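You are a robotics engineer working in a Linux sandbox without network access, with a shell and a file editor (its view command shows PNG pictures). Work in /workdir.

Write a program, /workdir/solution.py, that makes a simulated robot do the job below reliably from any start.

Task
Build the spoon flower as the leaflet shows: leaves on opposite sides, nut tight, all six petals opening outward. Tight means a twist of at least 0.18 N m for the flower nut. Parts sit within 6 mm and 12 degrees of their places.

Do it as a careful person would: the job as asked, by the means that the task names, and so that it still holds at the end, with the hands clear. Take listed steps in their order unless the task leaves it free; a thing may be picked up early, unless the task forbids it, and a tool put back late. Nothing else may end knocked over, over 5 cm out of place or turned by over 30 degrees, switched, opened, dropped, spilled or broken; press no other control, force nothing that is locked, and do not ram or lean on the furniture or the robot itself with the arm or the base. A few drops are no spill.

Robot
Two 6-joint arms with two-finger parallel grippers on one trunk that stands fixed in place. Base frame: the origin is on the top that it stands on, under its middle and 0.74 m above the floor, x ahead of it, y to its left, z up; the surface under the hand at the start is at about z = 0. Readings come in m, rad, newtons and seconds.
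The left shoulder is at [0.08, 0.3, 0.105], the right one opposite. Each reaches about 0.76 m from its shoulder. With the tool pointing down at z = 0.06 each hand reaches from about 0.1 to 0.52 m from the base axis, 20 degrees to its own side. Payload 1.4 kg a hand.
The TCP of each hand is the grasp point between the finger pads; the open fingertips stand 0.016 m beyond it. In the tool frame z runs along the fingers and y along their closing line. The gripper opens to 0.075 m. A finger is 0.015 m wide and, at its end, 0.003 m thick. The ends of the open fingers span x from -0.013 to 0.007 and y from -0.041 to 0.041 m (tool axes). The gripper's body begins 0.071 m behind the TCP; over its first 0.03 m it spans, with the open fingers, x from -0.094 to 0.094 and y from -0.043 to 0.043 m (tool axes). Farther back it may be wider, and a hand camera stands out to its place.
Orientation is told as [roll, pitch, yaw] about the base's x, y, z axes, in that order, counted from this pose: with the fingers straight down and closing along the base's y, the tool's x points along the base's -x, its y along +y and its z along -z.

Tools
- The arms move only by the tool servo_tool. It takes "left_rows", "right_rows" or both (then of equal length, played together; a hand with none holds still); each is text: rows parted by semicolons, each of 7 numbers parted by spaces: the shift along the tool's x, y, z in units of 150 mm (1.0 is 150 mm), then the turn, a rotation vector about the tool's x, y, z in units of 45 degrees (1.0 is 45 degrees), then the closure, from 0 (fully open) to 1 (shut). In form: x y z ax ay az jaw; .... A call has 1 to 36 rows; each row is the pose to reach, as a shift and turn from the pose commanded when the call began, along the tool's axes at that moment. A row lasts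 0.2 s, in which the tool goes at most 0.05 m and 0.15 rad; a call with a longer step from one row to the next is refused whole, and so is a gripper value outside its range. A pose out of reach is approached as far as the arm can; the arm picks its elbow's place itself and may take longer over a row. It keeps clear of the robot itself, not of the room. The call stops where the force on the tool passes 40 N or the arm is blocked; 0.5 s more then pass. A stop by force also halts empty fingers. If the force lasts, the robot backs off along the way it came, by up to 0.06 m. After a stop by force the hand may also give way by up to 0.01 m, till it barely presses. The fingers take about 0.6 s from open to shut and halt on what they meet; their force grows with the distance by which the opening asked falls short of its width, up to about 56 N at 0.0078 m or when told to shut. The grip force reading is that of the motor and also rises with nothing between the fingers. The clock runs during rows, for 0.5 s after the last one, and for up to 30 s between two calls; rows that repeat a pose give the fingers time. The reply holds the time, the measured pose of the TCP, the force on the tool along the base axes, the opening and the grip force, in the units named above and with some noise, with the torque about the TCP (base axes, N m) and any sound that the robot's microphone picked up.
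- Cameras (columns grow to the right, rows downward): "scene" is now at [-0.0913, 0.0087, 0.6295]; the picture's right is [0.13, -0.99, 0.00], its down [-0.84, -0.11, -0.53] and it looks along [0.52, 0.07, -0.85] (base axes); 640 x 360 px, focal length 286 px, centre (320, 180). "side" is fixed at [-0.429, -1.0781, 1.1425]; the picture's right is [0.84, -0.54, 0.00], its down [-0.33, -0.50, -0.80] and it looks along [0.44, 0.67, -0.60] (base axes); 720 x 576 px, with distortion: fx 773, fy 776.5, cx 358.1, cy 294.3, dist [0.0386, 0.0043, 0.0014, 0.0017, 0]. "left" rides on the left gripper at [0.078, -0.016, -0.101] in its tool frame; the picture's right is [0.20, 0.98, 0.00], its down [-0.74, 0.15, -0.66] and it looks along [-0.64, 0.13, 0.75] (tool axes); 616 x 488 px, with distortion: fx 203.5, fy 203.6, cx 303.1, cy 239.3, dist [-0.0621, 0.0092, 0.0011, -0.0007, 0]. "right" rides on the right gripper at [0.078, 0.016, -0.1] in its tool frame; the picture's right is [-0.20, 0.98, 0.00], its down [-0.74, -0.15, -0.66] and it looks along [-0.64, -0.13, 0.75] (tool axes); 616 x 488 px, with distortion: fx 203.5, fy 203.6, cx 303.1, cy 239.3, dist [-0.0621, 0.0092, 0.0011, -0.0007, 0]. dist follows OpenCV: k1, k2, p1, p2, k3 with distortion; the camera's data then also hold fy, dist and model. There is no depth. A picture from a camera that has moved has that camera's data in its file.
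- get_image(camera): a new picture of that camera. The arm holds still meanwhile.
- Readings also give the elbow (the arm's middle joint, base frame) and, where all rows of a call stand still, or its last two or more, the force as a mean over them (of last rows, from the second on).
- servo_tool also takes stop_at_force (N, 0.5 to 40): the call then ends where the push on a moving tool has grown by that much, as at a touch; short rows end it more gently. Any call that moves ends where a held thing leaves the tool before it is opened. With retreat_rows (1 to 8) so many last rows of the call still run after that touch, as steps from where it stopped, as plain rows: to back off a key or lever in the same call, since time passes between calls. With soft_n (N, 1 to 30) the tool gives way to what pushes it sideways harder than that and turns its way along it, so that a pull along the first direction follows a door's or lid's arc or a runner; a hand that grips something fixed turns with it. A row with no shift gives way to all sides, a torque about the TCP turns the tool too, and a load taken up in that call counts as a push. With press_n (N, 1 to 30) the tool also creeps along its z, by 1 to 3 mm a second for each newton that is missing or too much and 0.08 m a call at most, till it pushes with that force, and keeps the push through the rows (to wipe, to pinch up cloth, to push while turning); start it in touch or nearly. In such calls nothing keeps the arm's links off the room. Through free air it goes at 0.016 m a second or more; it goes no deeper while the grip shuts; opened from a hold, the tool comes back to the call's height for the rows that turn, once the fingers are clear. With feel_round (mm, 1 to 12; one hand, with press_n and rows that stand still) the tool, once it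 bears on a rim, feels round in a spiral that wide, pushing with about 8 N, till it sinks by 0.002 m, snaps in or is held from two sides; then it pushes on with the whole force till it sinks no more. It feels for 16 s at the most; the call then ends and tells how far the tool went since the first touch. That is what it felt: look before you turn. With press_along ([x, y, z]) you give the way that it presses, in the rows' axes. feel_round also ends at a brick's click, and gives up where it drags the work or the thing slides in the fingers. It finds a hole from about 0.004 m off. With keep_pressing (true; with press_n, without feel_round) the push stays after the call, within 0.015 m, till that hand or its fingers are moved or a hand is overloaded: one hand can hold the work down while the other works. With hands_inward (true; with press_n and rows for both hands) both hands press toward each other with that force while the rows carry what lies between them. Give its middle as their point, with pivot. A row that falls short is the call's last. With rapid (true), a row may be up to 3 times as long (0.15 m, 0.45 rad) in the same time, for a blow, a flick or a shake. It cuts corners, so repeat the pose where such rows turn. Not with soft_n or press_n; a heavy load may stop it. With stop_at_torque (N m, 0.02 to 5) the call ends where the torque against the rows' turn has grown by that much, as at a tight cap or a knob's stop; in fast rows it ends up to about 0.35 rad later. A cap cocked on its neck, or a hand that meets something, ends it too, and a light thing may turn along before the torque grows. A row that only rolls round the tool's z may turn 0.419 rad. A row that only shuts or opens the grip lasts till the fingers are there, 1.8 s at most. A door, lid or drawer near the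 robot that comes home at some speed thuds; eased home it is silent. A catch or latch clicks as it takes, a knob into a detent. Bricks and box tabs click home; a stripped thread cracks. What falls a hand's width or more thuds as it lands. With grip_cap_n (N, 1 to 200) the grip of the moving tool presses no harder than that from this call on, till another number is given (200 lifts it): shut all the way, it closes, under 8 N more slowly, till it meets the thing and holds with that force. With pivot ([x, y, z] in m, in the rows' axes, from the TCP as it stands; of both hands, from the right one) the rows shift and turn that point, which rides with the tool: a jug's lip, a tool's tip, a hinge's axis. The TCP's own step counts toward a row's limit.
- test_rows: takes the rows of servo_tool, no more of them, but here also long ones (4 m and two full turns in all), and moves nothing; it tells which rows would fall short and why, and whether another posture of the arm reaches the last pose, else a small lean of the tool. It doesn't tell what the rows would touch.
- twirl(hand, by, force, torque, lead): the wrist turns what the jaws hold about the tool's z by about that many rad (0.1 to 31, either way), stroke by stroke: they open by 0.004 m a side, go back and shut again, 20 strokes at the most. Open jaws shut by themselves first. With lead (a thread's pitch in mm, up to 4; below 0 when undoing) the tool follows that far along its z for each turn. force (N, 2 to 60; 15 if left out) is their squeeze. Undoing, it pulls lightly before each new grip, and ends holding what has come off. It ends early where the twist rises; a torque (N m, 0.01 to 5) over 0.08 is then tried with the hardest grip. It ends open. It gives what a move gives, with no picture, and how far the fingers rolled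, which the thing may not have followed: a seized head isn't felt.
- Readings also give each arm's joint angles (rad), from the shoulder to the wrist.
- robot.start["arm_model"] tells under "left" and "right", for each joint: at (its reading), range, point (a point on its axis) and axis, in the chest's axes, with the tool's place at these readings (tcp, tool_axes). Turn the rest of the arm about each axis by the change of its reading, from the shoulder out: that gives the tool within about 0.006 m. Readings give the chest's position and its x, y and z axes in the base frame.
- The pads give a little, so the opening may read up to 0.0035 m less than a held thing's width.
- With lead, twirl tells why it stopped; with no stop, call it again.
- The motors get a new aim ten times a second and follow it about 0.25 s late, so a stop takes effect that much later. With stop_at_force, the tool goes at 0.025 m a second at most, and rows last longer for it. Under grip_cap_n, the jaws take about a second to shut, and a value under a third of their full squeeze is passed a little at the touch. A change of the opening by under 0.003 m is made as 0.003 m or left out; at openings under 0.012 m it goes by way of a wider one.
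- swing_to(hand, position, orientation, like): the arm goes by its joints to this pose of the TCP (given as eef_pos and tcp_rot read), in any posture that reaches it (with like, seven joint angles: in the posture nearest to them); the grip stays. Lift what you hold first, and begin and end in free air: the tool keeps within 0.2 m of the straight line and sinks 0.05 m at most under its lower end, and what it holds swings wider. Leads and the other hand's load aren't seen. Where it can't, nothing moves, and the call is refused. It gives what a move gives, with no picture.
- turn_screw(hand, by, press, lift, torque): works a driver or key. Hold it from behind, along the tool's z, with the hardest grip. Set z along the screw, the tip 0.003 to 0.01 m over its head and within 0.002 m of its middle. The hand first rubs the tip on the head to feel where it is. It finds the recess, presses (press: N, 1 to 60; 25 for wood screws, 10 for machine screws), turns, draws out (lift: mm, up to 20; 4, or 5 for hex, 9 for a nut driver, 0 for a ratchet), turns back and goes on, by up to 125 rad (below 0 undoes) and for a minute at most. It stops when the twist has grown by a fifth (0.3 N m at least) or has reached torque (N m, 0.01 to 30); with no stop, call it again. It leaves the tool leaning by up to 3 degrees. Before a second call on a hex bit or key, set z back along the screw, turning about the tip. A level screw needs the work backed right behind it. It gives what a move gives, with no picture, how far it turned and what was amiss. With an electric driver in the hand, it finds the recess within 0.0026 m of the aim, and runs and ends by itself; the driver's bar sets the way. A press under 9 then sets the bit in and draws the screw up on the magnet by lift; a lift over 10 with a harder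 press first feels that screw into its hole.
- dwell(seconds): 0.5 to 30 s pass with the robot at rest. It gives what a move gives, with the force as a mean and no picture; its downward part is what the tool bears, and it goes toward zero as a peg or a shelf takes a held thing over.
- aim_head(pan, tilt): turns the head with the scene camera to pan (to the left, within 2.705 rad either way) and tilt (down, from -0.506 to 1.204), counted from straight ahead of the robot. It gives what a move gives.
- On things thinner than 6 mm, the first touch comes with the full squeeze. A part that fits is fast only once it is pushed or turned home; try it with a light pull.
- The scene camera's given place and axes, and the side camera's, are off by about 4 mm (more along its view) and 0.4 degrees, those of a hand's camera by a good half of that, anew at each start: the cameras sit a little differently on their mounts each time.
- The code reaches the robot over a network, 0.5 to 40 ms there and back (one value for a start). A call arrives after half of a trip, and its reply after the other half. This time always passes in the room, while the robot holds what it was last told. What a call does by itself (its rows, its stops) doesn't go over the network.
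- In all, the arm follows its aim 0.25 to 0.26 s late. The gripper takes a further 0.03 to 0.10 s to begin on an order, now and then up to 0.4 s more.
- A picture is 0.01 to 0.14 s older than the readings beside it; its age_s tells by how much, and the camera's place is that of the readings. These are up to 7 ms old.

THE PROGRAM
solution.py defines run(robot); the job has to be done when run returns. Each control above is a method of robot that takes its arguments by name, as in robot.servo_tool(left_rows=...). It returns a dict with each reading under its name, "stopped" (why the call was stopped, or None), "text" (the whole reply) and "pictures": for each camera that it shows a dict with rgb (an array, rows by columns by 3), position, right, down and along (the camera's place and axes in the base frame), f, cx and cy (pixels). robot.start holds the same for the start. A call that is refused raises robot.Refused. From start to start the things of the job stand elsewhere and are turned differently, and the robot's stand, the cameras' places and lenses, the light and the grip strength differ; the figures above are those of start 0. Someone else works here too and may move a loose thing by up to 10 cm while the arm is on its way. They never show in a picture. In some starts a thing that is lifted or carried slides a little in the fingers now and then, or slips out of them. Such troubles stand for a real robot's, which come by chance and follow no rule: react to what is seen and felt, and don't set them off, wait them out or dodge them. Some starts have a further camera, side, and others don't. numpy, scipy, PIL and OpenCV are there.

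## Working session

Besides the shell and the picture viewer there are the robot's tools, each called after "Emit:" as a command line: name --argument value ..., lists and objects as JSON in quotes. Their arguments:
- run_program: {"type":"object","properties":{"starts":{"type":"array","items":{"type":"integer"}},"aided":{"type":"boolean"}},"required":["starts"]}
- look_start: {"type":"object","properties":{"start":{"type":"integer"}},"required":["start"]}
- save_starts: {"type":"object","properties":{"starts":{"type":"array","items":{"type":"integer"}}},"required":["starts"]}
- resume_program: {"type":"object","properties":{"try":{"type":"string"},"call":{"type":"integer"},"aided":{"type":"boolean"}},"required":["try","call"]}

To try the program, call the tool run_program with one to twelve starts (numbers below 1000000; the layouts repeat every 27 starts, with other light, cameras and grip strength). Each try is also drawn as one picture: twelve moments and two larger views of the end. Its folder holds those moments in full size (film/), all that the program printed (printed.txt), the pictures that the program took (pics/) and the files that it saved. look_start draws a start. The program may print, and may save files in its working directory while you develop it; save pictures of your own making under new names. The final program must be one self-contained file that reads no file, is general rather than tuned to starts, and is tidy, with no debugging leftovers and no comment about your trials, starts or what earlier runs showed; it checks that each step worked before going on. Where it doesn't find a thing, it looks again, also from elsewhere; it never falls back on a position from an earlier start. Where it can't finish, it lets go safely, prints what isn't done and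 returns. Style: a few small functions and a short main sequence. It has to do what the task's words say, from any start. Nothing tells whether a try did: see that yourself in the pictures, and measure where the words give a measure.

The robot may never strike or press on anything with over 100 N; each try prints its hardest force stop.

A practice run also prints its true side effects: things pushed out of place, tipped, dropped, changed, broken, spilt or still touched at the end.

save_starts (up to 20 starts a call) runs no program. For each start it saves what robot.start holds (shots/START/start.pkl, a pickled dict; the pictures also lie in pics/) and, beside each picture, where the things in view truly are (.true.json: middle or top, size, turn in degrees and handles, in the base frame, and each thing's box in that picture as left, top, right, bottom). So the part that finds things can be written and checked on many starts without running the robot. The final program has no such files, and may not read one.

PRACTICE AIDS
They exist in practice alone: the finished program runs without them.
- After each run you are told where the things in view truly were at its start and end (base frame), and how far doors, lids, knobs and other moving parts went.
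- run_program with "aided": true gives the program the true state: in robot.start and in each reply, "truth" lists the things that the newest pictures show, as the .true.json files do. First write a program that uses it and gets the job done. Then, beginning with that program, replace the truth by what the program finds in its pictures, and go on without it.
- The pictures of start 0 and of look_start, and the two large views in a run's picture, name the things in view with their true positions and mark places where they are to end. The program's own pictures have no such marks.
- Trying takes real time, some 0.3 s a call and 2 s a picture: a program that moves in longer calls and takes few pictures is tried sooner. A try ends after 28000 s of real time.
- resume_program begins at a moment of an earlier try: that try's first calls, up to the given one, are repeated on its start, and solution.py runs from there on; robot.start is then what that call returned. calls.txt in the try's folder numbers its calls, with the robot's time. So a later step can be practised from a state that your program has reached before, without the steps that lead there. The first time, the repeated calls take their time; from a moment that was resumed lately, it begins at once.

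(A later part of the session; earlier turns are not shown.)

```bash
cd /workdir; cat src/l_mount.py
```

```text
# ---------------------------------------------------------------- mounting parts

STEM_TOP, SOCKET_TOP = 189 * MM, 170 * MM
TURNS = {"sleeve": 18, "leaf": 1, "holder": 6, "disc": 18, "nut": 18, "petal": 1}    # in how many ways each part fits
NUT_RUN, STROKE = 7 * MM, 90 * DEG     # how far the nut runs down the thread, and how far one stroke turns it
TWEAKS = (shift(*np.r_[np.zeros((1, 3)), ring(1.2 * MM, 0, 6), ring(2 * MM, 0, 4, 0.5)].T)
          @ turn("z", np.array([0, 4, -4, 8, -8, 12, -12, 2, -2, 6, -6]) * DEG))
NUT_TILT = 30 * DEG                    # of the hand that turns it
TWIST = 0.25                           # N m; 0.18 counts as tight


def at_height(world, T, height):
    """The same poses at that height over the stand's foot."""
    return shift(z=world.stand.T[2, 3] + height - T[..., 2, 3]) @ T


def rim_of(world, kind, seat):
    """The pose in which a part first meets the stem or its socket."""
    return at_height(world, seat, SOCKET_TOP if kind == "petal" else STEM_TOP)


def release_gap(kind, width):
    return width + (SPARE / 2 if kind == "petal" else SPARE)


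def room_to_mount(world, space, kind, seats, poses, width):
    """The clearance with which the hand can bring the part to each seat in each grasp, and let go."""
    low = at_height(world, seats, np.maximum(seats[:, 2, 3] - world.stand.T[2, 3], 0.145))[:, None]
    above, gap = shift(z=12 * MM) @ rim_of(world, kind, seats)[:, None], release_gap(kind, width)
    stations = [(low @ poses, gap), (above @ poses, width)] + [(low @ poses @ shift(z=-back), gap) for back in (LIFT / 3, LIFT)]
    return room_along(space, stations)


def wishes_for(world, kind, seats):
    """The families of grasps in which a part can be mounted on one of these seats."""
    space = world.space(world.left, alone=True)
    wishes = [choice.rated(room_to_mount(world, space, kind, seats, choice.poses, choice.width).max(0), 1.5 * MM)
              for choice in grasps(kind)]
    return [wanted for wanted in wishes if len(wanted.poses)]


def choose_sides(world):
    """Takes another pair of the stem's flats for the leaves if the arm cannot bring them to the leaflet's pair."""
    def merit(angle):
        seats = world.seat(LEAF) @ turn("z", np.array([[angle], [angle + np.pi]]))
        return min(4 * MM, *[max([from_above("leaf", 20, wanted).best for wanted in wishes_for(world, "leaf", seat)] + [-1])
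                             for seat in seats])

    world.stand.T = world.stand.T @ turn("z", max([0, 60 * DEG, -60 * DEG], key=merit))


def register(world, view, spot, screens):
    """Shifts the view so that it shows the flower around that spot where it is known to be."""
    def merit(start):
        met = shifted_edges(view, view.project(apply(start, points)), normals, reach)[1]
        return met.sum() - (norm(start - stand.T) / (2 * MM)) ** 2

    stand, ray = world.stand, spot - view.eye
    piece, reach = stand.shape.near(apply(inv(stand.T), spot)[0], 0.05), max(6, round(view.f[0] * 7 * MM / norm(ray)))
    points, normals = outline(piece, stand.T, view, screens)
    T = max(shift(*np.outer(unit(ray), np.arange(-6, 6.1, 1.5) * MM)) @ stand.T, key=merit)
    T, met = fit(piece, T, [view], [2.5 * MM] * 3 + [1e-5] * 3, (reach, 3, 2, 2, 1.5), screens, loose=0)
    view.T = stand.T @ inv(T) @ view.T
    return met.mean()


def lookout_posts(world, part, spot):
    """Poses of the right hand from which it sees, across the left camera's view, the spot where the part is to go in."""
    space, posts = world.space(world.right), []
    eyes = [(world.left.pose @ world.left.mount())[:3, 3]]
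    for _ in range(2 if part.kind == "petal" else 1):
        T = viewpoint(space, spot, eyes, (0, 0.85), 8 * MM if part.kind == "petal" else 0.03)[1]
        if T is not None:
            posts.append(T)
            eyes.append((T @ world.right.mount())[:3, 3])
    return posts


def measure(world, part, posts):
    """Finds the held part's pose against the flower in the same pictures, and from it how the hand holds it."""
    left, right = world.arms
    views = [world.look(left)]
    for post in posts:
        with contextlib.suppress(Blocked):
            if norm(right.pose - post) > 0.1:
                world.follow(right, right.joints(post))
            views.append(world.look(right))
    posts.reverse()
    pad, T, hand = left.pose @ PAD, left.pose @ part.hold, (hand_solids(left.gap), left.pose)
    seen = [register(world, view, T[:3, 3], [hand, (part.shape.solids, T)]) for view in views]
    options = dict(screens=[hand, (world.stand.shape.solids, world.stand.T)], loose=0.25 * MM, frame=pad)
    fine, turns = (5, 4, 3, 2, 2, 1.5, 1.5), np.array([0.01, 2 if part.kind == "petal" else 0.01, 0.01]) * DEG
    T, met = fit(part.shape, T, views, np.r_[[2 * MM] * 3, turns], fine, **options)
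    if met.mean() < 0.55:       # it may have slid or swung between the pads
        spread = np.r_[4 * MM, 2 * MM, 4 * MM, turns + [0, 4 * DEG, 0]]
        slid = best_fit(part.shape, swung(T, pad, (-24, -13, -6, 0, 6, 13, 24)), views, spread, (12, 7) + fine, **options)
        T, met = slid if slid[1].mean() > met.mean() + 0.04 else (T, met)
    if max(seen) < 0.3 or met.mean() < 0.3:
        raise Failed(f"the {part.kind} and the flower are not seen where they should be")
    if part.kind == "petal":    # what counts is where its tang is
        T = fit(part.shape.near(0, 22 * MM), T, views, [MM] * 3 + [1e-4] * 3, fine[-4:], options["screens"], 0.1 * MM)[0]
    change, part.hold = untwist(inv(T) @ left.pose @ part.hold), inv(left.pose) @ T
    if norm(change[3:]) > 9 * DEG:
        raise Failed(f"the {part.kind} has swung in the grip")
    return T


def enter(world, part, seat):
    """Lines the held part up over the stem or its socket, by sight, and starts it in."""
    def hand(height):
        return shift(z=height * MM) @ aim @ inv(part.hold)

    arm = world.left
    aim = rim = rim_of(world, part.kind, seat)
    arm.settle(hand(10))
    posts = lookout_posts(world, part, rim[:3, 3] + [0, 0, 5 * MM])
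    measure(world, part, posts)
    for offset in np.r_[np.zeros((2, 3)), ring(1.3 * MM, 0, 4), ring(2 * MM, 0, 4, np.pi / 4)]:
        aim = rim @ shift(*offset)
        for _ in range(4):
            arm.settle(hand(4), 0.4 * MM, 4)
            if norm((measure(world, part, posts) - aim)[:2, 3]) < 0.8 * MM:
                break
        for start, depth in (4, -1.5), (-1.5, -3.5):
            arm.glide(hand(start), hand(depth), 1.1 * MM)
            arm.press(hand(depth), aim[:3, 3], 1.5)
            x, y, z = (measure(world, part, posts) - rim)[:3, 3]
            if z < -2.3 * MM and np.hypot(x, y) < 3 * MM:
                return
            if z > -0.6 * MM:
                break
        arm.glide(arm.pose, shift(z=6 * MM - z) @ arm.pose, 3 * MM)
    raise Failed(f"the {part.kind} does not go in")


def lower(world, part, seat):
    """Takes the started part down as far as the hand has room. Where it catches, it is pressed, then shifted and twisted."""
    def hand(height):
        return shift(z=height) @ way[count - 1] @ tweak @ inv(part.hold)

    def left():
        return (arm.pose - hand(0))[2, 3]

    arm, gap = world.left, release_gap(part.kind, part.width)
    way = shift(z=np.arange((arm.pose @ part.hold - seat)[2, 3].clip(0), -1.5 * MM, -0.5 * MM)) @ seat
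    poses = way @ inv(part.hold)
    room = room_along(world.space(arm, alone=True), [(poses, gap), (poses @ BACK, gap)])
    count = max(1, np.logical_and.accumulate((room > 2 * MM) | (way[:, 2, 3] > 0.145)).sum())
    world.make_room(arm, np.r_[poses[:count], poses[:count] @ BACK])
    for number, tweak in enumerate(TWEAKS):
        if number:
            arm.glide(arm.pose, hand(left() + 3 * MM), 2 * MM)
        before = np.inf
        while 2.5 * MM < left() < before - 1.5 * MM:
            before = left()
            arm.glide(hand(before), hand(max(before - 7 * MM, 0)), 1.5 * MM)
            if left() > max(before - 3 * MM, 2.5 * MM):
                arm.press(hand(left() - MM), (arm.pose @ part.hold)[:3, 3], 2)
        if left() < 4.5 * MM:
            return
    raise Failed(f"the {part.kind} sticks")


def confirm(world, step, seat):
    """Looks whether the part of a step sits at that seat, if in doubt again from elsewhere, and notes what is seen."""
    kind, stand, views = STEPS[step][0], world.stand, []
    shape, middle = SHAPES[kind], apply(seat, SHAPES[kind].middle)[0]
    for _ in range(2):
        world.record(step, seat)
        fresh = look_closer(world, middle, 2, (0.15, 0.75), 0.035, views)
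        world.record(step, None)
        for view in fresh:
            register(world, view, middle, [(shape.solids, seat)])
        views += fresh
        T, met = search(shape, seat, views, [0.5 * MM, 0.5 * MM, MM, 2 * DEG, 2 * DEG, 5 * DEG], (5, 5, 4, 3, 2, 2, 1.5),
                        [(stand.shape.solids, stand.T)])
        if met.mean() > 0.4 and norm((T - seat)[:3, 3]) < 3.5 * MM:
            world.record(step, T if kind in BOWLS else seat @ turn("z", heading((inv(seat) @ T)[:3, 0])))
            return True
    return False


def bring(world, part, seats):
    """Takes the held part, from above and from outside, over the seat that suits the hand best, and returns that seat."""
    arm, kind, grasp = world.left, part.kind, inv(part.hold)
    space = world.space(arm, alone=True)
    room = room_to_mount(world, space, kind, seats, grasp, part.width)[:, 0]
    if room.max() < -1.5 * MM:
        raise Failed(f"the {kind} cannot be mounted as the hand holds it")
    seat = seats[(np.minimum(room, 5 * MM) - abs(arm.joints(seats @ grasp)[:, 4:]).sum(1) * MM).argmax()]
    way = rim_of(world, kind, seat) @ shift(*np.linspace([0, 0, 12], [18 * (kind == "petal"), 0, 36], 7).T * MM) @ grasp
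    way = way[:max(1, np.logical_and.accumulate(room_along(space, [(way, part.width)]) > 1.5 * MM).sum())]
    world.make_room(arm, way)
    world.move(arm, way[-1])
    arm.glide(way[-1], way[0], 5 * MM)
    return seat


def mount(world, step):
    """Fetches the part of a step and puts it on the flower."""
    kind, arm = STEPS[step][0], world.left
    seats = world.seat(step) @ turn("z", np.arange(TURNS[kind]) * 2 * np.pi / TURNS[kind])
    part = fetch(world, kind, wishes_for(world, kind, seats))
    for attempt in range(3):
        if attempt or kind == "petal":
            inspect(world, part)
        seat = bring(world, part, seats)
        try:
            enter(world, part, seat)
            lower(world, part, seat)
            break
        except Failed:
            rise = (rim_of(world, kind, seat) - arm.pose @ part.hold)[2, 3] + 20 * MM
            arm.glide(arm.pose, shift(z=max(rise, 10 * MM)) @ arm.pose, 3 * MM)
            check_hold(arm, part)
            if attempt == 2:
                raise
    pose = arm.pose
    world.parts.remove(part)
    arm.grip(release_gap(kind, part.width))
    arm.glide(pose, pose @ BACK, 5 * MM)
    if not confirm(world, step, seat):
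        raise Failed(f"the {kind} is not in its place")


def firm_stroke(arm, path, force):
    """Turns the nut in small steps, the first ones with open fingers, and returns the greatest twist that it met.
    That shows in how much more the last joint lags behind its command than in free air."""
    lags, most = [], 0
    with contextlib.suppress(Failed):
        for q in path:
            if len(lags) == 4:
                arm.grip(0, force)
            arm.send([q] * 3)
            lags.append(abs(q[5] - arm.q[5]))
            if len(lags) > 5:
                most = max(most, (np.mean(lags[-2:]) - np.mean(lags[1:4])) * STIFFNESS[5] / np.cos(NUT_TILT))
            if most > TWIST:
                break
    return most


def tighten(world):
    """Runs the nut down with a light grip, stroke by stroke, and then twists it tight with a firmer one."""
    def hand(angle, sunk):
        return seat @ shift(z=-sunk) @ turn("z", start - angle) @ shift(z=19 * MM) @ pointing(0, NUT_TILT) @ inv(PAD)

    def swing(angle):
        reached = wrap(heading(hand(0, 0)[:3, 1]) - heading(arm.pose[:3, 1]))
        arm.wiggle(arm.joints(hand(np.linspace(reached, angle, 12), sunk)), fade=0)

    arm, seat, gap = world.left, world.seat(NUT), grasps("nut")[0].width + SPARE
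    start = heading(apply(inv(seat), SHOULDER["left"])[0]) + np.pi + STROKE / 2
    world.open(arm, gap)
    world.park(world.right)
    world.move(arm, hand(STROKE / 2, 0) @ BACK)
    arm.glide(hand(STROKE / 2, 0) @ BACK, hand(STROKE / 2, 0), 4 * MM)
    snug, twist_met, force = False, 0, 30
    for stroke in range(45):
        sunk = min(stroke * 0.3 * MM, NUT_RUN - MM)
        swing(0)
        arm.settle(hand(0, sunk), 1.2 * MM)
        angles = np.linspace(0, STROKE, 31)[1:]
        path = arm.joints(hand(angles, sunk + MM * angles / STROKE))
        if snug:
            twist_met = firm_stroke(arm, path, force)
            snug, force = twist_met > 0.1, force + 7 * (twist_met > 0.1)
        else:
            arm.grip(0, 20)
            try:
                arm.send(path[1::2], stop_at_torque=0.11)
            except Failed:
                snug = True
        arm.grip(gap)
        if twist_met > 0.9 * TWIST:
            break
    swing(STROKE / 2)
    arm.glide(hand(STROKE / 2, sunk), hand(STROKE / 2, sunk) @ BACK, 5 * MM)
    world.tight = twist_met > 0.9 * TWIST and confirm(world, NUT, shift(z=-NUT_RUN) @ seat)
    holder = world.stand.T @ world.built[HOLDER]
    if not world.tight:
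        world.record(NUT, seat)
        raise Failed("the nut has not come tight on its seat")
    if not confirm(world, HOLDER, holder):
        world.record(HOLDER, holder)
```

```bash
cd /workdir; cat src/d_fit.py src/b_camera.py
```

```text
# ---------------------------------------------------------------- fitting shapes to the edges in pictures

TONES = np.float32([[0.25, 0.5, 0.25], [2, -2, 0], [1, 1, -2]]).T


def tones(view):
    """Lightness and two colour channels, all independent of the exposure."""
    return cv2.transform(np.log(cv2.GaussianBlur(view.smooth, (0, 0), 0.6), dtype=np.float32), TONES.T)


def sample(image, pixels):
    flat = pixels.reshape(-1, 2).astype(np.float32)
    flat = np.pad(flat, ((0, -len(flat) % 512 or 512 * (not len(flat))), (0, 0))).reshape(-1, 512, 2)
    values = cv2.remap(image, flat, None, cv2.INTER_LINEAR, borderMode=cv2.BORDER_REPLICATE)
    return values.reshape(flat.size // 2, -1)[:pixels.size // 2].reshape(pixels.shape[:-1] + image.shape[2:])


def outline(shape, T, view, screens=()):
    """Points (in the shape's frame) of the edges that the view shows, and their outward normals in the picture."""
    eye = apply(inv(T), view.eye)[0]
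    point, along, left, right = np.swapaxes(shape.edges, 0, 1)
    a, b = ((eye - point) * left).sum(1) > 0, ((eye - point) * right).sum(1) > 0
    keep = (a != b) | (a & b & ((left * right).sum(1) < 0.7))
    point, along = point[keep], along[keep] * np.where(a[keep], -1, 1)[:, None]
    keep = view.inside(view.project(apply(T, point)))
    for solid in shape.solids:
        keep &= ~solid.hides(eye, point, -0.1 * MM)
    for solids, S in list(screens) + ([(hand_solids(view.gap), view.hand)] if view.arm else []):
        for solid in solids:
            keep &= ~solid.hides(apply(inv(S), view.eye)[0], apply(inv(S) @ T, point), 0.8 * MM)
    point, along = point[keep], along[keep]
    step = view.project(apply(T, point + along * MM)) - view.project(apply(T, point))
    return point, unit(step)[:, ::-1] * [1, -1]


def nearest_edges(view, pixels, normals, reach):
    """How far along its normal each pixel is from an edge, and how clear that edge is (0 to 1)."""
    offsets = np.arange(-reach - 1, reach + 1.01, 0.5)
    strip = sample(view.smooth, pixels[:, None] + offsets[:, None] * normals[:, None]).astype(np.float32)
    offsets, slope = offsets[1:-1], norm((strip[:, 2:] - strip[:, :-2]) / strip.mean(1, keepdims=True) @ TONES, axis=-1)
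    peak = (slope[:, 1:-1] >= slope[:, :-2]) & (slope[:, 1:-1] >= slope[:, 2:])
    merit = peak * np.sqrt(slope[:, 1:-1]) * np.exp(-0.7 * (offsets[1:-1] / reach) ** 2)
    i, k = np.arange(len(pixels)), merit.argmax(1) + 1
    before, at, after = slope[i, k - 1], slope[i, k], slope[i, k + 1]
    between = np.clip(0.5 * (before - after) / (before - 2 * at + after - 1e-9), -0.5, 0.5)
    return offsets[k] + 0.5 * between, peak[i, k - 1] * at ** 2 / (at ** 2 + 0.04 ** 2)


@functools.lru_cache(4)
def edge_maps(view):
    """For eight directions, how clearly (0 to 255) each pixel lies on an edge across it. In the dark, grain mimics edges."""
    tone, maps, most = cv2.transform(np.log(view.smooth, dtype=np.float32), TONES.T), [], 0
    faint = 0.05 ** 2 + (2.6 * FINE / view.smooth[..., 1].astype(np.float32)) ** 2
    y, x = np.mgrid[-2:3, -2:3]
    for angle in np.arange(8) * np.pi / 8:
        across, along = np.cos(angle) * x + np.sin(angle) * y, np.cos(angle) * y - np.sin(angle) * x
        kernel = across * np.exp(-across ** 2 - along ** 2 / 4)
        sharp = cv2.transform(cv2.filter2D(tone, -1, kernel / (kernel * across).sum()) ** 2, np.ones((1, 3))) + 1e-9
        peak = cv2.dilate(sharp, np.uint8((abs(along) < 0.6) & (abs(across) < 1.5)))
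        maps.append((255 * sharp / (sharp + faint) * (sharp / peak) ** 2, sharp))
        most = np.maximum(most, sharp)
    return np.array([np.uint8(clear * ((sharp / most) ** 2) ** 2) for clear, sharp in maps])


def shifted_edges(view, pixels, normals, reach):
    """The same for the one shift of all the pixels that lays them best on edges."""
    shifts = np.mgrid[-reach:reach + 1, -reach:reach + 1].reshape(2, -1)
    shifts, maps = shifts[:, norm(shifts, axis=0) <= reach], edge_maps(view)
    direction = np.round(heading(normals) * 8 / np.pi).astype(int) % 8
    at = np.ravel_multi_index((direction, *pixels.round().astype(int).T[::-1]), maps.shape, mode="clip")
    met = maps.take(at[:, None] + [1, maps.shape[2]] @ shifts, mode="clip")
    best = (met.sum(0) * (1 - 0.25 * (norm(shifts, axis=0) / reach) ** 2)).argmax()
    return normals @ shifts[:, best], met[:, best] / 255


def colour_edges(view, pixels, outward, reach, colour):
    """The same for the edges at which that colour ends."""
    width = 5 if reach > 15 else 3
    offsets = np.arange(-reach - width, reach + width + 1)
    strip = sample(view.colours, (pixels[:, None] + offsets[:, None] * outward[:, None]).round())
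    strip = np.minimum(strip, STEEL) == min(list(COLOURS).index(colour), STEEL)     # all greys count as one
    drop = ndimage.correlate1d(strip / width, [1] * width + [0] + [-1] * width)[:, width:-width]
    best = (drop - 0.2 * (offsets[width:-width] / reach) ** 2).argmax(1)
    return offsets[width + best], (drop[np.arange(len(best)), best] > 0.7) * view.shows(pixels) * 0.3


def evidence(shape, T, view, reach, screens=(), colour=None):
    """Normal equations for the twist that takes the shape's edges to those in the picture, and how well each is met."""
    points, normals = outline(shape, T, view, screens)
    points = apply(T, points)
    pixels = view.project(points)
    finder = nearest_edges if reach <= 5 else shifted_edges
    if reach > 5 and colour and hasattr(view, "colours"):
        finder = functools.partial(colour_edges, colour=colour)
    miss, clear = finder(view, pixels, normals, reach)
    stray = miss / (0.35 * reach) * (finder is not shifted_edges)
    pull = ((view.project(points + 1e-5 * np.eye(3)[:, None]) - pixels) * normals).sum(-1).T / 1e-5
    J = np.c_[pull, np.cross(points, pull)]
    density = min(1, view.f[0] * 2 * MM / norm(T[:3, 3] - view.eye))
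    trust = density * clear / (1 + stray ** 2) ** 2 / (0.4 * reach) ** 2
    return J.T @ (J * trust[:, None]), J.T @ (trust * miss), clear * np.exp(-0.5 * (miss / 0.6) ** 2)


def fit(shape, T, views, spread, reaches=(4, 3, 2, 2, 1.5, 1.5), screens=(), loose=0.7 * MM, colour=None, frame=None):
    """Refines a pose. The spread tells how far it may move along and about the frame's axes, or else its own.
    Each camera may be off by loose across its ray, and then by more along it, since a thing's size tells little of
    its distance. Returns the pose and how well each of its edge points is met."""
    start, offsets, middle = T, np.zeros((len(views), 3)), apply(T, shape.edges[:, 0].mean(0))[0]
    axes = adjoint(np.eye(4) if frame is None else inv(T) @ frame) * spread
    rays = [(middle - view.eye) * (0.05 if loose else 0) for view in views]
    doubts = [(loose + 1e-6) ** 2 * np.eye(3) + np.outer(ray, ray) for ray in rays]
    weight = inv(block_diag(axes @ axes.T, *doubts))
    for reach in reaches:
        H, g, found = weight.copy(), -weight @ np.r_[untwist(inv(start) @ T), offsets.ravel()], [np.zeros(1)]
        for k, view in enumerate(views):
            seen = shift(*offsets[k]) @ T
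            A, b, met = evidence(shape, seen, view, reach, screens, colour)
            M = np.c_[adjoint(seen), np.kron(np.eye(len(views))[k], np.eye(6, 3))]
            H, g, found = H + M.T @ A @ M, g + M.T @ b, found + [met]
        change = np.linalg.solve(H, g)
        T, offsets = T @ twist(change[:6]), offsets + change[6:].reshape(-1, 3)
    return T, np.concatenate(found)


def best_fit(shape, starts, views, spread, *more, **options):
    """The best of the fits from several poses."""
    return max((fit(shape, T, views, spread, *more, **options) for T in starts), key=lambda each: (each[1] - 0.25).sum())


def search(shape, T, views, spread, *more, frame=None, **options):
    """The best fit from that pose and from random ones within the spread, and then from others ever nearer to it."""
    frame = T if frame is None else frame
    for scale in 1, 0.6, 0.3:
        starts = [T] + [frame @ twist(jolt) @ inv(frame) @ T for jolt in RNG.normal(0, scale, (8, 6)) * spread]
        T, met = best_fit(shape, starts, views, spread, *more, frame=frame, **options)
    return T, met


def calibrate(world, views, things, reaches):
    """Adjusts the things' poses and the arms' errors together till all pictures agree.
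    Once a part has been mounted with them, the errors stay as they are."""
    arms, starts = world.arms, [thing.T for thing in things]
    means = [arm.errors if world.built else ERROR_MEAN for arm in arms]
    blocks = [error_weight(arm.side) * (1e8 if world.built else 1) for arm in arms] + [np.diag(JOINT_NOISE ** -2)] * len(views)
    blocks += [np.diag(thing.spread ** -2) for thing in things]
    weight, cuts = block_diag(*blocks), np.cumsum([len(block) for block in blocks])[:-1]
    column = dict(zip([*arms, *views, *things], np.split(np.arange(len(weight)), cuts)))
    for reach in reaches:
        state = np.concatenate([arm.errors - mean for arm, mean in zip(arms, means)] + [view.noise for view in views]
                               + [untwist(inv(start) @ thing.T) for start, thing in zip(starts, things)])
        H, g = weight.copy(), -weight @ state
        for view in views:
            motion = view.motion()
            for thing in things:
                if norm(thing.middle - view.eye) < 0.55:
                    A, b, _ = evidence(thing.shape, thing.T, view, reach, colour=KINDS[thing.kind][0] if reach > 12 else None)
                    M, k = np.c_[-motion, adjoint(thing.T)], np.r_[column[view.arm], column[view], column[thing]]
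                    H[np.ix_(k, k)] += M.T @ A @ M
                    g[k] += M.T @ b
        change = np.linalg.solve(H, g)
        for arm in arms:
            arm.errors = arm.errors + change[column[arm]]
        for view in views:
            view.noise = view.noise + change[column[view]]
            view.place()
        for thing in things:
            thing.T = thing.T @ twist(change[column[thing]])
# ---------------------------------------------------------------- cameras

MOUNT = {"left": twist([0.07816, -0.01608, -0.10106, -0.59919, -0.48825, 1.30391]),
         "right": twist([0.07807, 0.01617, -0.10019, -0.51501, -0.63256, 1.68987])}
# An arm's errors: six joint zeros, six plays, the sag, six figures each for its own seat and its camera's.
ERROR_MEAN = np.r_[np.zeros(6), np.array([0.1, 0.03, 0.04, 0.08, 0.2, 0.25]) * DEG, 1.1, 0, 0, 0, 0, -0.8 * DEG, np.zeros(7)]
ERROR_SPREAD = np.r_[np.array([0.2, 1, 1.2, 2.5, 1.6, 2.2, 0.06, 0.03, 0.04, 0.06, 0.15, 0.2]) * DEG, 0.4,
                     [20 * MM] * 3, [0.4 * DEG] * 3, [2 * MM] * 3, [0.25 * DEG] * 3]
JOINT_NOISE = np.array([0.06, 0.04, 0.05, 0.08, 0.12, 0.15]) * DEG
FINE = 128                                          # steps into which a smoothed picture cuts each grey level
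HOME = np.array([0, 0.431, 1.328, 1.384, 0, 0])     # in this posture the hand's place is read nearly right


def joint_errors(side, q, play):
    """The matrix that turns an arm's errors into true minus read joint angles."""
    return np.c_[np.eye(6), -np.diag(play), sag(side, q), np.zeros((6, 12))]


def hand_motion(side, q, play):
    """The matrix that turns small changes of an arm's errors into the twist of its hand."""
    seat = np.c_[np.zeros((6, 13)), adjoint(shift(*SHOULDER[side])), np.zeros((6, 6))]
    return jacobian(side, q) @ joint_errors(side, q, play) + seat


def error_weight(side):
    """The inverse covariance of an arm's errors."""
    at_home = (adjoint(shift(*-forward(side, HOME)[:3, 3])) @ hand_motion(side, HOME, np.zeros(6)))[:3] / (3 * MM)
    return np.diag(ERROR_SPREAD ** -2) + at_home.T @ at_home


class View:
    """A picture and the pose of its camera."""

    def __init__(self, picture, arm, robot_balls):
        self.arm, self.size = arm, picture["rgb"].shape[1::-1]
        self.smooth = cv2.GaussianBlur((picture["rgb"].astype(np.uint16) + 12) * FINE, (0, 0), 0.7)
        self.f = np.array([picture["f"], picture.get("fy", picture["f"])])
        self.centre = np.array([picture["cx"], picture["cy"]])
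        self.dist = np.array(picture.get("dist", np.zeros(5)), float)
        self.T = shift(*picture["position"])
        self.T[:3, :3] = Rotation.from_matrix(np.c_[picture["right"], picture["down"], picture["along"]]).as_matrix()
        if arm:
            self.q = backward(arm.side, self.T @ inv(MOUNT[arm.side]))
            self.play, self.gap, self.noise = arm.play, arm.gap, np.zeros(6)
            self.place()
        self.open = self.past_robot(robot_balls)

    def past_robot(self, balls):
        """The mask of the pixels in which the robot is not in the way."""
        rows, columns = np.mgrid[2:self.size[1]:4, 2:self.size[0]:4]
        reach = balls[:, :3] - self.eye
        ahead = self.rays(np.c_[columns.ravel(), rows.ravel()]) @ reach.T
        free = (ahead < np.sqrt(np.maximum((reach ** 2).sum(1) - balls[:, 3] ** 2, 0))).all(1)
        mask = cv2.resize(free.reshape(rows.shape).astype(np.uint8), self.size)
        for solid in hand_solids(self.gap) if self.arm else []:
            cv2.fillConvexPoly(mask, cv2.convexHull(self.project(apply(self.hand, solid.points)).astype(np.int32)), 0)
        return cv2.erode(mask, np.ones((7, 7)), borderValue=0)

    def place(self):
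        errors = joint_errors(self.arm.side, self.q, self.play) @ self.arm.errors
        self.hand = self.arm.base @ forward(self.arm.side, self.q + errors + self.noise)
        self.T = self.hand @ self.arm.mount()

    def motion(self):
        """How the camera moves with its arm's errors and with the noise of its own joint angles."""
        return np.c_[hand_motion(self.arm.side, self.q, self.play)[:, :-6], adjoint(self.T), jacobian(self.arm.side, self.q)]

    @property
    def eye(self):
        return self.T[:3, 3]

    def project(self, points):
        """Pixels of points; those behind the camera land outside the picture."""
        P = (points - self.eye) @ self.T[:3, :3]
        z = np.maximum(P[..., 2], 1e-4)
        x, y = np.clip(P[..., 0] / z, -2.5, 2.5), np.clip(P[..., 1] / z, -2.5, 2.5)
        k1, k2, p1, p2, k3 = self.dist
        r = x * x + y * y
        return np.stack([x * k + 2 * p1 * x * y + p2 * (r + 2 * x * x),
                         y * k + 2 * p2 * x * y + p1 * (r + 2 * y * y)], -1) * self.f + self.centre

    def flat(self, pixels):
        """Pixels as undistorted points at unit depth."""
        points = ((pixels - self.centre) / self.f).reshape(-1, 1, 2)
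        return cv2.undistortPointsIter(points, np.eye(3), self.dist, None, None, (3, 30, 1e-9))[:, 0]

    def rays(self, pixels):
        return unit(np.c_[self.flat(pixels), np.ones(len(pixels))]) @ self.T[:3, :3].T

    def inside(self, pixels, border=3):
        return ((pixels > border) & (pixels < np.array(self.size) - 1 - border)).all(-1)

    def shows(self, pixels):
        return sample(self.open, pixels) > 0
```

```bash
cd /workdir; cat src/e_arm.py; cat dev2.py x1.py data.py show.py
```

```text
# ---------------------------------------------------------------- arms

WIGGLE = np.array([0.4, 0.42, -0.7, 0.8, 0.8, 0.8]) * DEG   # twice this, to and fro, just frees the joints from friction
STIFFNESS = np.array([80, 80, 80, 10, 10, 10])              # of the joints, in N m per rad


class Arm:
    """An arm, with the model that turns its readings into true poses."""

    def __init__(self, robot, side):
        self.robot, self.side = robot, side
        self.errors, self.play = ERROR_MEAN.copy(), np.zeros(6)
        self.q, self.jaw, self.bias = None, 0.0, np.zeros(6)
        self.read(robot.start)
        self.resume()

    def read(self, reply):
        T = shift(*reply[self.side + "_eef_pos"])
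        T[:3, :3] = Rotation.from_euler("xyz", reply[self.side + "_tcp_rot"]).as_matrix()
        q = backward(self.side, T @ DOWN)
        if self.q is not None:
            self.play = np.clip(self.play + np.where(abs(q - self.q) > 0.1 * DEG, q - self.q, 0) / (0.25 * DEG), -1, 1)
        self.q, self.gap, self.reply = q, reply[self.side + "_finger_gap"], reply

    def resume(self):
        """Makes the present pose the commanded one. If that is refused, the next way through free air makes up for it."""
        self.command = forward(self.side, self.q)
        angles = Rotation.from_matrix((self.command @ DOWN)[:3, :3]).as_euler("xyz")
        self.sure = False
        with contextlib.suppress(self.robot.Refused):
            self.read(self.robot.swing_to(hand=self.side, position=self.command[:3, 3].tolist(), orientation=angles.tolist()))
            self.sure = True

    @property
    def base(self):
        return shift(*SHOULDER[self.side]) @ twist(self.errors[13:19]) @ shift(*-SHOULDER[self.side])

    def mount(self):
        return MOUNT[self.side] @ twist(self.errors[-6:])

    def offsets(self, q):
        return self.errors[:6] + self.errors[12] * sag(self.side, q)

    def true(self, q):
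        return self.base @ forward(self.side, q + self.offsets(q))

    @property
    def pose(self):
        return self.true(self.q - self.errors[6:12] * self.play)

    def joints(self, T):
        """The readings at which the hand has that true pose."""
        q = backward(self.side, inv(self.base) @ T)
        return q - self.offsets(q - self.errors[:6])

    def send(self, path, **options):
        """Commands one set of joint angles a row."""
        for at in range(0, len(path), 36):
            poses = forward(self.side, np.clip(path[at:at + 36], LOW, HIGH))
            rows = [np.r_[untwist(T) / np.repeat([0.15, np.pi / 4], 3), self.jaw] for T in inv(self.command) @ poses]
            text = "; ".join(" ".join(f"{x:.7f}" for x in row) for row in rows)
            self.read(self.robot.servo_tool(**{self.side + "_rows": text}, **options))
            self.command = poses[-1]
            stop, short = self.reply["stopped"], any("out of reach" in key for key in self.reply)
            if stop or short:
                self.resume()
                raise Failed(f"the {self.side} arm {stop}") if stop else Blocked(f"the {self.side} arm fell short")

    def steps(self, goal, stride=1.0):
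        """The way from here to these joint angles, cut into rows."""
        T = forward(self.side, np.linspace(self.q, goal, 12))
        moves = np.array([untwist(step) for step in inv(T[:-1]) @ T[1:]])
        size = 11 * max(norm(moves[:, :3], axis=1).max() / 0.04, norm(moves[:, 3:], axis=1).max() / 0.125)
        return np.linspace(self.q, goal, int(size / stride) + 2)

    def travel(self, goal, clearance=None):
        """Goes straight to these joint angles, slowly where there is little room, and leads by as much as friction holds back."""
        rows = self.steps(goal)
        room = ndimage.minimum_filter1d(clearance(rows), 3) if clearance else np.ones(len(rows))
        time = np.cumsum(0.03 / room.clip(0.008, 0.03))
        share = np.interp(np.linspace(time[0], time[-1], int(time[-1] - time[0]) + 2), time, np.linspace(0, 1, len(rows)))
        lead = np.clip(goal - self.q, -abs(WIGGLE), abs(WIGGLE)) - self.bias
        self.send(self.q + np.outer(np.r_[share, 1, 1], goal - self.q) + lead, rapid=True)
        if not self.sure:
            self.resume()

    def wiggle(self, path, strength=2.3, fade=4):
        """Follows the path with a slight tremble, which frees the joints from friction and then dies away."""
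        if slack(path[-1]) < 0:
            raise Failed(f"the {self.side} arm does not reach that far")
        sizes = np.r_[np.full(len(path), strength), np.linspace(strength, 1.4, fade + 1)[1:], 0]
        path = np.array(list(path) + [path[-1]] * (fade + 1))
        size = WIGGLE + [0, abs(sag(self.side, path[-1])[1]), 0, 0, 0, 0]     # a loaded shoulder has more friction
        self.send(path - self.bias + np.outer(sizes * (-1.0) ** np.arange(-len(sizes), 0), size), rapid=True)
        self.play = np.zeros(6)

    def settle(self, T, within=0.6 * MM, tries=3):
        """Brings the hand, in free air, exactly to a pose nearby."""
        for _ in range(tries):
            q = self.joints(T)
            self.wiggle(self.steps(q, 0.3)[1:], 3.1, 10)
            self.bias = np.clip(self.bias + 0.5 * (self.q - q), -1.6 * DEG, 1.6 * DEG)
            if norm((self.pose - T)[:3, 3]) < within:
                break

    def glide(self, start, end, step=2 * MM, strength=2.3):
        """Moves the hand slowly along a straight line."""
        move = untwist(inv(start) @ end)
        n = max(2, int(np.ceil(max(norm(move[:3]) / step, norm(move[3:]) / (15 * step)))))
        self.wiggle(self.joints(np.array([start @ twist(move * (i + 1) / n) for i in range(n)])), strength)

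    def press(self, T, point, force):
        """With the hand in that pose, pushes a point of it straight down for a moment.
        A command that merely lay lower would push it sideways as well."""
        q = self.joints(T)
        give = (adjoint(shift(*-point)) @ jacobian(self.side, q))[2] / STIFFNESS
        self.wiggle(q - np.outer(force * np.minimum(np.arange(1, 10) / 4, 1), give))
        self.send([self.q])

    def grip(self, gap, force=200):
        """Opens the fingers to that gap, or for 0 shuts them with that force."""
        self.jaw = float(np.clip(1 - gap / 0.075, 0, 1))
        self.send([backward(self.side, self.command)] * (2 if gap else 6), grip_cap_n=force)
"""dev harness, appended to the program for aided runs"""
import sys,pickle,os,time,traceback; sys.path.insert(0,'/workdir')
np.set_printoptions(precision=2,suppress=True,linewidth=200)
NAME={'stem sleeve':'sleeve','spoon leaf':'leaf','petal holder':'holder','centre disc':'disc','flower nut':'nut','spoon petal':'petal','flower stand':'stand','stem parts board':'stem board','petal board':'petal board'}
REC=[];TRUTH={};T0=time.time();LOG=open('log.txt','w',buffering=1); NCALL=[0]; WORLD=[]; LAST={}; U6=np.array([MM]*3+[DEG]*3); FITS=[]
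def log(*a): print(f'{time.time()-T0:5.0f} c{NCALL[0]} v{len(REC)}',*a,file=LOG)
LIMIT=4200
class Stop(BaseException): pass
class Spy:
    def __init__(s,r): s.r=r
    def __getattr__(s,k):
        f=getattr(s.r,k)
        if not callable(f) or k=='Refused': return f
        def g(**a):
            NCALL[0]+=1
            if time.time()-T0>LIMIT: raise Stop()
            r=f(**a); LAST[k]=r
            if k=='get_image':
                s.truth=r.get('truth',[])
                for t in s.truth: TRUTH[t['name'],tuple(t['centre'])]=dict(t,n=len(REC))
            elif r.get('stopped') or any('out of reach' in key for key in r):
                log('STOP',k,r.get('stopped'),{key:r[key] for key in r if 'reach' in key or 'force' in key or 'torque' in key},[x.q/DEG for x in WORLD[0].arms] if WORLD else '')
                pickle.dump((a,{key:r[key] for key in r if key!='pictures'},[x.command for x in WORLD[0].arms] if WORLD else None),open(f'stop{NCALL[0]}.pkl','wb'))
            return r
        return g
_init=View.__init__
def _hook(s,p,a,b):
    _init(s,p,a,b); s.n=len(REC); REC.append(1)
    pickle.dump((dict(p,rgb=cv2.imencode('.png',p['rgb'])[1]),a and (a.side,a.play.copy(),a.gap),b,a and a.errors,WORLD and state(WORLD[0],False)),open(f'view{s.n}.pkl','wb'))
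View.__init__=_hook
_winit=World.__init__
def _whook(s,robot): _winit(s,Spy(robot)); WORLD[:]=[s]
World.__init__=_whook
def safe(f,*a,**k):
    try: f and f(*a,**k)
    except Exception as e: log('hook error',repr(e),traceback.extract_tb(e.__traceback__)[-1].lineno)
def around(name,before=None,after=None):
    g=globals()[name]
    def h(*a,**k):
        t=time.time(); safe(before,*a,**k)
        try: r=g(*a,**k)
        except Failed as e:
            if not hasattr(e,'told'): e.told=1; safe(dump,f'fail{NCALL[0]}'); log('FAILED in',name,e,[f.name for f in traceback.extract_tb(e.__traceback__)][1:],fits(),np.array(LAST.get('lag',[])))
            raise
        safe(after,r,time.time()-t,*a,**k); return r
    globals()[name]=h
def after(name,f): around(name,None,f)
def state(w,full=True): return dict(errors=[a.errors for a in w.arms],end=w.end,clutter=w.clutter if full else None,parts=[(p.kind,p.T,p.score,p.arm and p.arm.side,p.hold,p.width) for p in w.parts],built=dict(w.built),tight=w.tight,truth=list(TRUTH.values()) if full else getattr(w.robot,'truth',None) if 'truth' in w.robot.__dict__ else None,views=len(REC),q=[a.q for a in w.arms],gap=[a.gap for a in w.arms],play=[a.play for a in w.arms],jaw=[a.jaw for a in w.arms],bias=[a.bias for a in w.arms],call=NCALL[0])
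def dump(name): pickle.dump(state(WORLD[0]),open(f'{name}.pkl','wb'))
def restore(robot,file,AT=0):
    S=pickle.load(open(file,'rb')); w=World(robot); w.end=S['end']; w.clutter=S['clutter']; w.tight=S['tight']; w.parts=[]
    for a,e,j,b,p in zip(w.arms,S['errors'],S['jaw'],S['bias'],S['play']): a.errors,a.jaw,a.bias,a.play=e,j,b,p
    for k,T,s,side,hold,width in S['parts']:
        p=Part(k,T,s); p.arm,p.hold,p.width=side and getattr(w,side),hold,width; w.parts.append(p)
    w.stand=w.parts[0]
    for k,T in S['built'].items(): w.record(k,w.stand.T@T)
    NCALL[0]+=AT or S['call']; return w
def tr(kind,p):
    T=[t for t in TRUTH.values() if NAME.get(t['name'])==kind]; new=[t for t in T if t['n']>=len(REC)-1 and norm(p-t['centre'])<0.03]
    return min(new or T,key=lambda t:norm(p-t['centre']),default=dict(centre=[0,0,0],yaw=0,tilt=0))
def offset(w): return (apply(w.stand.T,[0,0,0.0945])[0]-tr('stand',w.stand.T[:3,3])['centre'])
def versus(kind,T):
    m=apply(T,SHAPES[kind].points); m=apply(T,SHAPES[kind].middle)[0]; t=tr(kind,m)
    return f"true-seen {(t['centre']-m+offset(WORLD[0]))/MM} yaw {t['yaw']}/{heading(T[:3,0])/DEG:.0f} tilt {t['tilt']}/{np.arccos(T[2,2].clip(-1,1))/DEG:.1f}"
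def report(w):
    off=np.mean([(p.middle-tr(p.kind,p.middle)['centre'])*[1,1,0] for p in w.parts[:3]],0); out=[]
    for p in w.parts[3:]:
        t=tr(p.kind,p.middle); out.append(f"{p.kind[:2]}{p.score*100:.0f}/{norm(p.middle-off-t['centre'])/MM:.0f}/{np.arccos(p.T[2,2].clip(-1,1))/DEG-t['tilt']:.0f}")
    return f"stand {w.stand.T[:3,3]/MM} yaw {heading(w.stand.T[:3,0])/DEG:.0f} "+' '.join(out)
def fits(n=8):
    s=' '.join(f'{x*100:.0f}' for x in FITS[-n:]); FITS.clear(); return '['+s+']'
def tilt(T): return round(float(np.arccos(-T[2,2].clip(-1,1))/DEG))
after('fit',lambda r,*a,**k:FITS.append(r[1].mean()))
after('look_closer',lambda r,t,w,p,*a:log('   closer',' '.join(f'{v.n}{v.arm.side[0]}{norm(v.eye-p):.2f}' for v in r),round(t)))
after('find_fixtures',lambda r,t,*a:log('   fixtures',round(t)))
after('find_parts',lambda r,t,w,v,k,*a:log('   found',k,len(a[0]),np.array([p.score for p in w.loose(k)]),round(t)))
after('survey',lambda r,t,w:(log('SURVEY',report(w),round(t)),dump(f'survey{len(w.built)}')))
around('mount',lambda w,s:(dump(f'mount{s}'),log('MOUNT',s,STEPS[s][0])),lambda r,t,*a:log('  mounted',round(t)))
around('tighten',lambda w:(dump('tighten'),log('TIGHTEN')),lambda r,t,*a:log('  tight',round(t)))
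around('take',lambda w,a,p,c:log('  take',a.side,p.kind,p.middle/MM,'tilt',tilt(p.T@c.poses[0]),'rel',tilt(c.poses[0]),'merit',round(c.best/MM,1)))
def _before_close(w,a,p,pose,width): FITS.clear(); LAST['T']=p.T
around('close_on',_before_close,lambda r,t,w,a,p,pose,width:log('   closed',fits(),'gap',round(a.gap/MM,1),'moved',untwist(inv(LAST['T'])@a.pose@p.hold)/U6,'miss',(p.hold@pose)[:3,3]/MM))
around('put',lambda w,a,place:log('  put',a.side,place[:3,3]/MM))
around('hand_over',lambda *a:(dump(f'over{len(WORLD[0].built)}'),log('  hand over')))
after('meeting',lambda r,t,*a:log('   meeting',round(r[0]/MM),r[1][:3,3]/MM,'rel',tilt(r[2]),r[3],round(t)))
after('better_place',lambda r,t,*a:log('  better place',r[0].side,round(t)))
around('enter',lambda w,p,seat:(dump(f'enter{len(w.built)}'),LAST.update(seat=seat),log('  enter',w.left.q/DEG)))
def _before_measure(w,p,posts): FITS.clear(); LAST['hold']=p.hold
around('measure',_before_measure,lambda T,t,w,p,posts:log('   measure',fits(),'off',untwist(inv(rim_of(w,p.kind,LAST['seat']))@T)/U6,'hold',(untwist(inv(PAD)@p.hold@inv(LAST['hold'])@PAD)/U6).round(1),versus(p.kind,T)))
around('lower',lambda *a:LAST.pop('lag',0),lambda r,t,w,p,seat:log('  lowered',untwist(inv(seat)@w.left.pose@p.hold)/U6,np.array(LAST.pop('lag',[]))))
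around('confirm',lambda *a:FITS.clear(),lambda r,t,w,s,seat:log('  confirm',s,r,fits(),untwist(inv(seat)@w.stand.T@w.built[s])/U6 if r else '',versus(STEPS[s][0],seat)))
around('inspect',lambda w,p:(FITS.clear(),LAST.update(hold=p.hold)),lambda r,t,w,p:log('  inspect',fits(9),'hold',(untwist(inv(PAD)@p.hold@inv(LAST['hold'])@PAD)/U6).round(1),versus(p.kind,w.left.pose@p.hold),round(t)))
def _put_after(r,t,w,a,place): pass
for _n in 'put_away','free_hands','review','fetch': around(_n)
_glide,_press=Arm.glide,Arm.press
def _ghook(s,start,end,*a,**k):
    _glide(s,start,end,*a,**k)
    if sys._getframe(1).f_code.co_name in('lower',): LAST.setdefault('lag',[]).append(round((s.pose-end)[2,3]/MM,1))
def _phook(s,T,point,force):
    _press(s,T,point,force); log('     press',force,((s.pose-T)[:3,3]/MM).round(1))
Arm.glide,Arm.press=_ghook,_phook
def add_missing(w,kind,file):
    """dev: add parts that the survey missed from the truth"""
    S=pickle.load(open(file,'rb')); st=[t for t in S['truth'] if t['name']=='flower stand'][0]; off=(w.stand.T[:3,3]-st['centre'])*[1,1,0]+[0,0,1.5*MM]; known=[apply(T,SHAPES[k].middle)[0] for k,T,*_ in S['parts'] if k==kind]
    for t in S['truth']:
        if NAME.get(t['name'])==kind and all(norm(k-t['centre'])>0.015 for k in known):
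            known.append(np.array(t['centre'])); w.parts.append(Part(kind,shift(*(t['centre']+off))@turn('z',t['yaw']*DEG)@turn('y',t['tilt']*DEG)@shift(*-SHAPES[kind].middle))); log('added',t['centre'])
            w.clutter=w.clutter[cKDTree(apply(w.parts[-1].T,SHAPES[kind].skin)[:,:2]).query(w.clutter[:,:2])[0]>0.015]
_send=Arm.send
def _shook(s,path,**k):
    _send(s,path,**k)
    if sys._getframe(1).f_code.co_name=='firm_stroke': LAST.setdefault('j6',[]).append(f"{abs(path[-1][5]-s.q[5])/DEG:.1f}/{s.reply[s.side+'_wrist_torque'][2]*100:.0f}")
Arm.send=_shook
after('firm_stroke',lambda r,t,a,p,f:log('   firm',f,round(r,3),' '.join(LAST.pop('j6',[]))))
def _exam(r,t,votes,kind,place,earlier=(),rounds=1):
    if rounds>1: log('     near',kind,round(r.score,2),'err',round(norm(r.middle-tr(kind,r.middle)['centre'])/MM))
after('examine',_exam)
after('tour',lambda r,t,*a:log('   tour',len(r),round(t)))
around('bring')
TROUBLES=[]
_survey=survey
def survey(world):
    _survey(world); kinds=[STEPS[s][0] for s in world.to_do()]
    for kind in set(kinds):
        if len(world.loose(kind))<kinds.count(kind): log('MISSING',kind,kinds.count(kind)-len(world.loose(kind)))
_free=free_hands
def free_hands(world):
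    TROUBLES.append(1)
    if len(TROUBLES)>4: raise Stop()
    _free(world)
_run=run
def run(robot):
    try: _run(robot)
    except Stop: print('dev stop')
    except Exception: log(traceback.format_exc()); print('CRASH')
    dump('end'); log('END',sorted(WORLD[0].built),WORLD[0].tight,'cpu',round(time.process_time()),'MB',__import__('resource').getrusage(0).ru_maxrss//1024)
"""offline replay of survey records"""
from core import *
import pickle,glob,os,time
NAME={'stem sleeve':'sleeve','spoon leaf':'leaf','petal holder':'holder','centre disc':'disc','flower nut':'nut','spoon petal':'petal'}
def truth_pose(t):
    k=NAME[t['name']]; return k,shift(*t['centre'])@turn('z',t['yaw']*DEG)@turn('y',t['tilt']*DEG)@shift(*-SHAPES[k].middle)
def world():
    w=World.__new__(World); w.robot=None; w.arms=[]
    for side in('left','right'):
        a=Arm.__new__(Arm); a.side=side; a.errors,a.play,a.gap,a.bias=ERROR_MEAN.copy(),np.zeros(6),0.075,np.zeros(6); a.q=FOLDED+[0.4 if side=='left' else -0.4,0,0,0,0,0]; w.arms.append(a)
    w.left,w.right=w.arms; w.parts=[]; w.stand=None; w.unseen=[]; w.clutter=np.array([[0,0,-1.]]); return w
def load(s,cal=True):
    f=sorted(glob.glob(f'/workdir/runs/*_start{s}/survey.pkl'))[-1]; rec,truth,end=pickle.load(open(f,'rb')); w=world(); w.end=end; V=[]
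    for p,a,b in rec:
        arm=None
        if a: arm=getattr(w,a[0]); arm.play,arm.gap=a[1:]
        V.append(View(dict(p,rgb=cv2.imdecode(p['rgb'],1)),arm,b))
    w.scene=V.pop(0); w.ages=[p.get('age_s') for p,a,b in rec[1:]]
    return w,V,truth
def kind(t): return NAME.get(t['name'],t['name'].replace(' parts','').replace('flower ',''))
def calibrated(s):
    """cached: views calibrated on stand and boards"""
    w,V,truth=load(s); f=f'/tmp/cal{s}.pkl'
    if not os.path.exists(f):
        FLAT=np.array([0.03,0.03,1e-4,1e-4,1e-4,0.2]); Q=Votes(V,w.end); things=[]
        for k in('stand','stem board','petal board'):
            G=[guess(Q,k,0,p,0) for p in Q.peaks(k) if all(norm((p-t.middle)[:2])>0.1 for t in things)]; T,m=max(G,key=lambda g:g[1]); T[2,3]=0
            p=Part(k,T); p.spread=FLAT; things.append(p)
        calibrate(w.arms,V,things,(50,40,30,24,18,12,8,6,4,3,2,2,1.5))
        pickle.dump(([a.errors for a in w.arms],[v.noise for v in V],[(p.kind,p.T) for p in things]),open(f,'wb'))
    E,N,P=pickle.load(open(f,'rb'))
    for a,e in zip(w.arms,E): a.errors=e
    for v,n in zip(V,N): v.noise=n; v.place()
    w.parts=[Part(*p) for p in P]; w.stand=w.parts[0]
    return w,V,truth
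def ortho(V,P,far=0.5):
    S=[]
    for v in V:
        px=v.project(P); im=sample(v.rgb,px).astype(np.float16); im[~v.shows(px)|(norm(P-v.eye,axis=-1)>far)]=np.nan; S.append(im)
    S=np.sort(np.array(S),0); n=(S[...,:1]==S[...,:1]).sum(0); return np.nan_to_num(np.take_along_axis(S,(n//2)[None].clip(max=len(S)-1),0)[0])[...,::-1].astype(np.uint8)
def run(folder,state='survey0',upto=999):
    """world (from a state dump) and views of a run folder"""
    folder=glob.glob(f'/workdir/runs/{folder}*')[0] if not os.path.isdir(f'/workdir/runs/{folder}') else f'/workdir/runs/{folder}'
    w=world(); V=[]; w.built=[]; S=None
    if os.path.exists(f'{folder}/{state}.pkl'):
        S=pickle.load(open(f'{folder}/{state}.pkl','rb')); w.end=S['end']; w.clutter=S['clutter']; w.built=S['built']; w.truth=S['truth']
        w.parts=[Part(k,T,s) for k,T,s,*_ in S['parts']]; w.stand=w.parts[0]
        for a,e in zip(w.arms,S['errors']): a.errors=e
    for n in range(upto):
        f=f'{folder}/view{n}.pkl'
        if not os.path.exists(f): break
        V.append(view(w,f,S is None)); V[-1].n=n
    return w,V
def view(w,f,own=False):
    p,a,b,e=pickle.load(open(f,'rb'))[:4]; arm=None
    if a:
        arm=getattr(w,a[0]); arm.play,arm.gap=a[1:]
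        if own: arm.errors=e
    return View(dict(p,rgb=cv2.imdecode(p['rgb'],1)),arm,b)
def restore(file):
    """offline world from a full state dump"""
    S=pickle.load(open(file,'rb')) if isinstance(file,str) else file; w=world(); w.built={}; w.end=S['end']; w.tight=S['tight']; w.truth=S['truth']
    if S['clutter'] is not None: w.clutter=S['clutter']
    for a,*x in zip(w.arms,S['errors'],S['jaw'],S['bias'],S['play'],S['q'],S['gap']): a.errors,a.jaw,a.bias,a.play,a.q,a.gap=x
    for k,T,s,side,hold,width in S['parts']:
        p=Part(k,T,s); p.arm,p.hold,p.width=side and getattr(w,side),hold,width; w.parts.append(p)
    if w.parts: w.stand=w.parts[0]
    for k,T in S['built'].items(): w.record(k,w.stand.T@T)
    return w
"""overlay the world's belief on recorded views: show.py RUN first last [half] [cols]; each view is drawn with the state recorded at the following view"""
from data import *
from viz import crop
from mont import mont
import sys
def load_view(folder,n):
    p,a,b,e,S=pickle.load(open(f'{folder}/view{n}.pkl','rb')); w=restore(S); arm=a and getattr(w,a[0])
    v=View(dict(p,rgb=cv2.imdecode(p['rgb'],1)),arm,b); v.n=n
    for q in w.parts:
        if q.arm: q.T=q.arm.pose@q.hold
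    return w,v
def folder_of(r): return glob.glob(f'/workdir/runs/{r}')[0]
if __name__=='__main__':
    f=folder_of(sys.argv[1]); half=float(sys.argv[4]) if len(sys.argv)>4 else 0.03; I=[];L=[]
    for n in range(int(sys.argv[2]),int(sys.argv[3])+1):
        w,v=load_view(f,n); held=[p for p in w.parts if p.arm]
        c=held[0].middle if held and held[0].kind!='petal' else apply(held[0].T,[0,0,0.02])[0] if held else apply(w.stand.T,[0,0,0.17])[0]
        I.append(crop(v,c,half,300,[(apply(p.T,outline(p.shape,p.T,v)[0]),(0,0,255) if p.arm else (0,255,0)) for p in w.parts if p.arm or p is w.stand])); L.append(f'{n} {v.arm.side} {norm(v.eye-c):.2f}')
    mont(I,int(sys.argv[5]) if len(sys.argv)>5 else 4,'/workdir/v/a.png',1,L)
```

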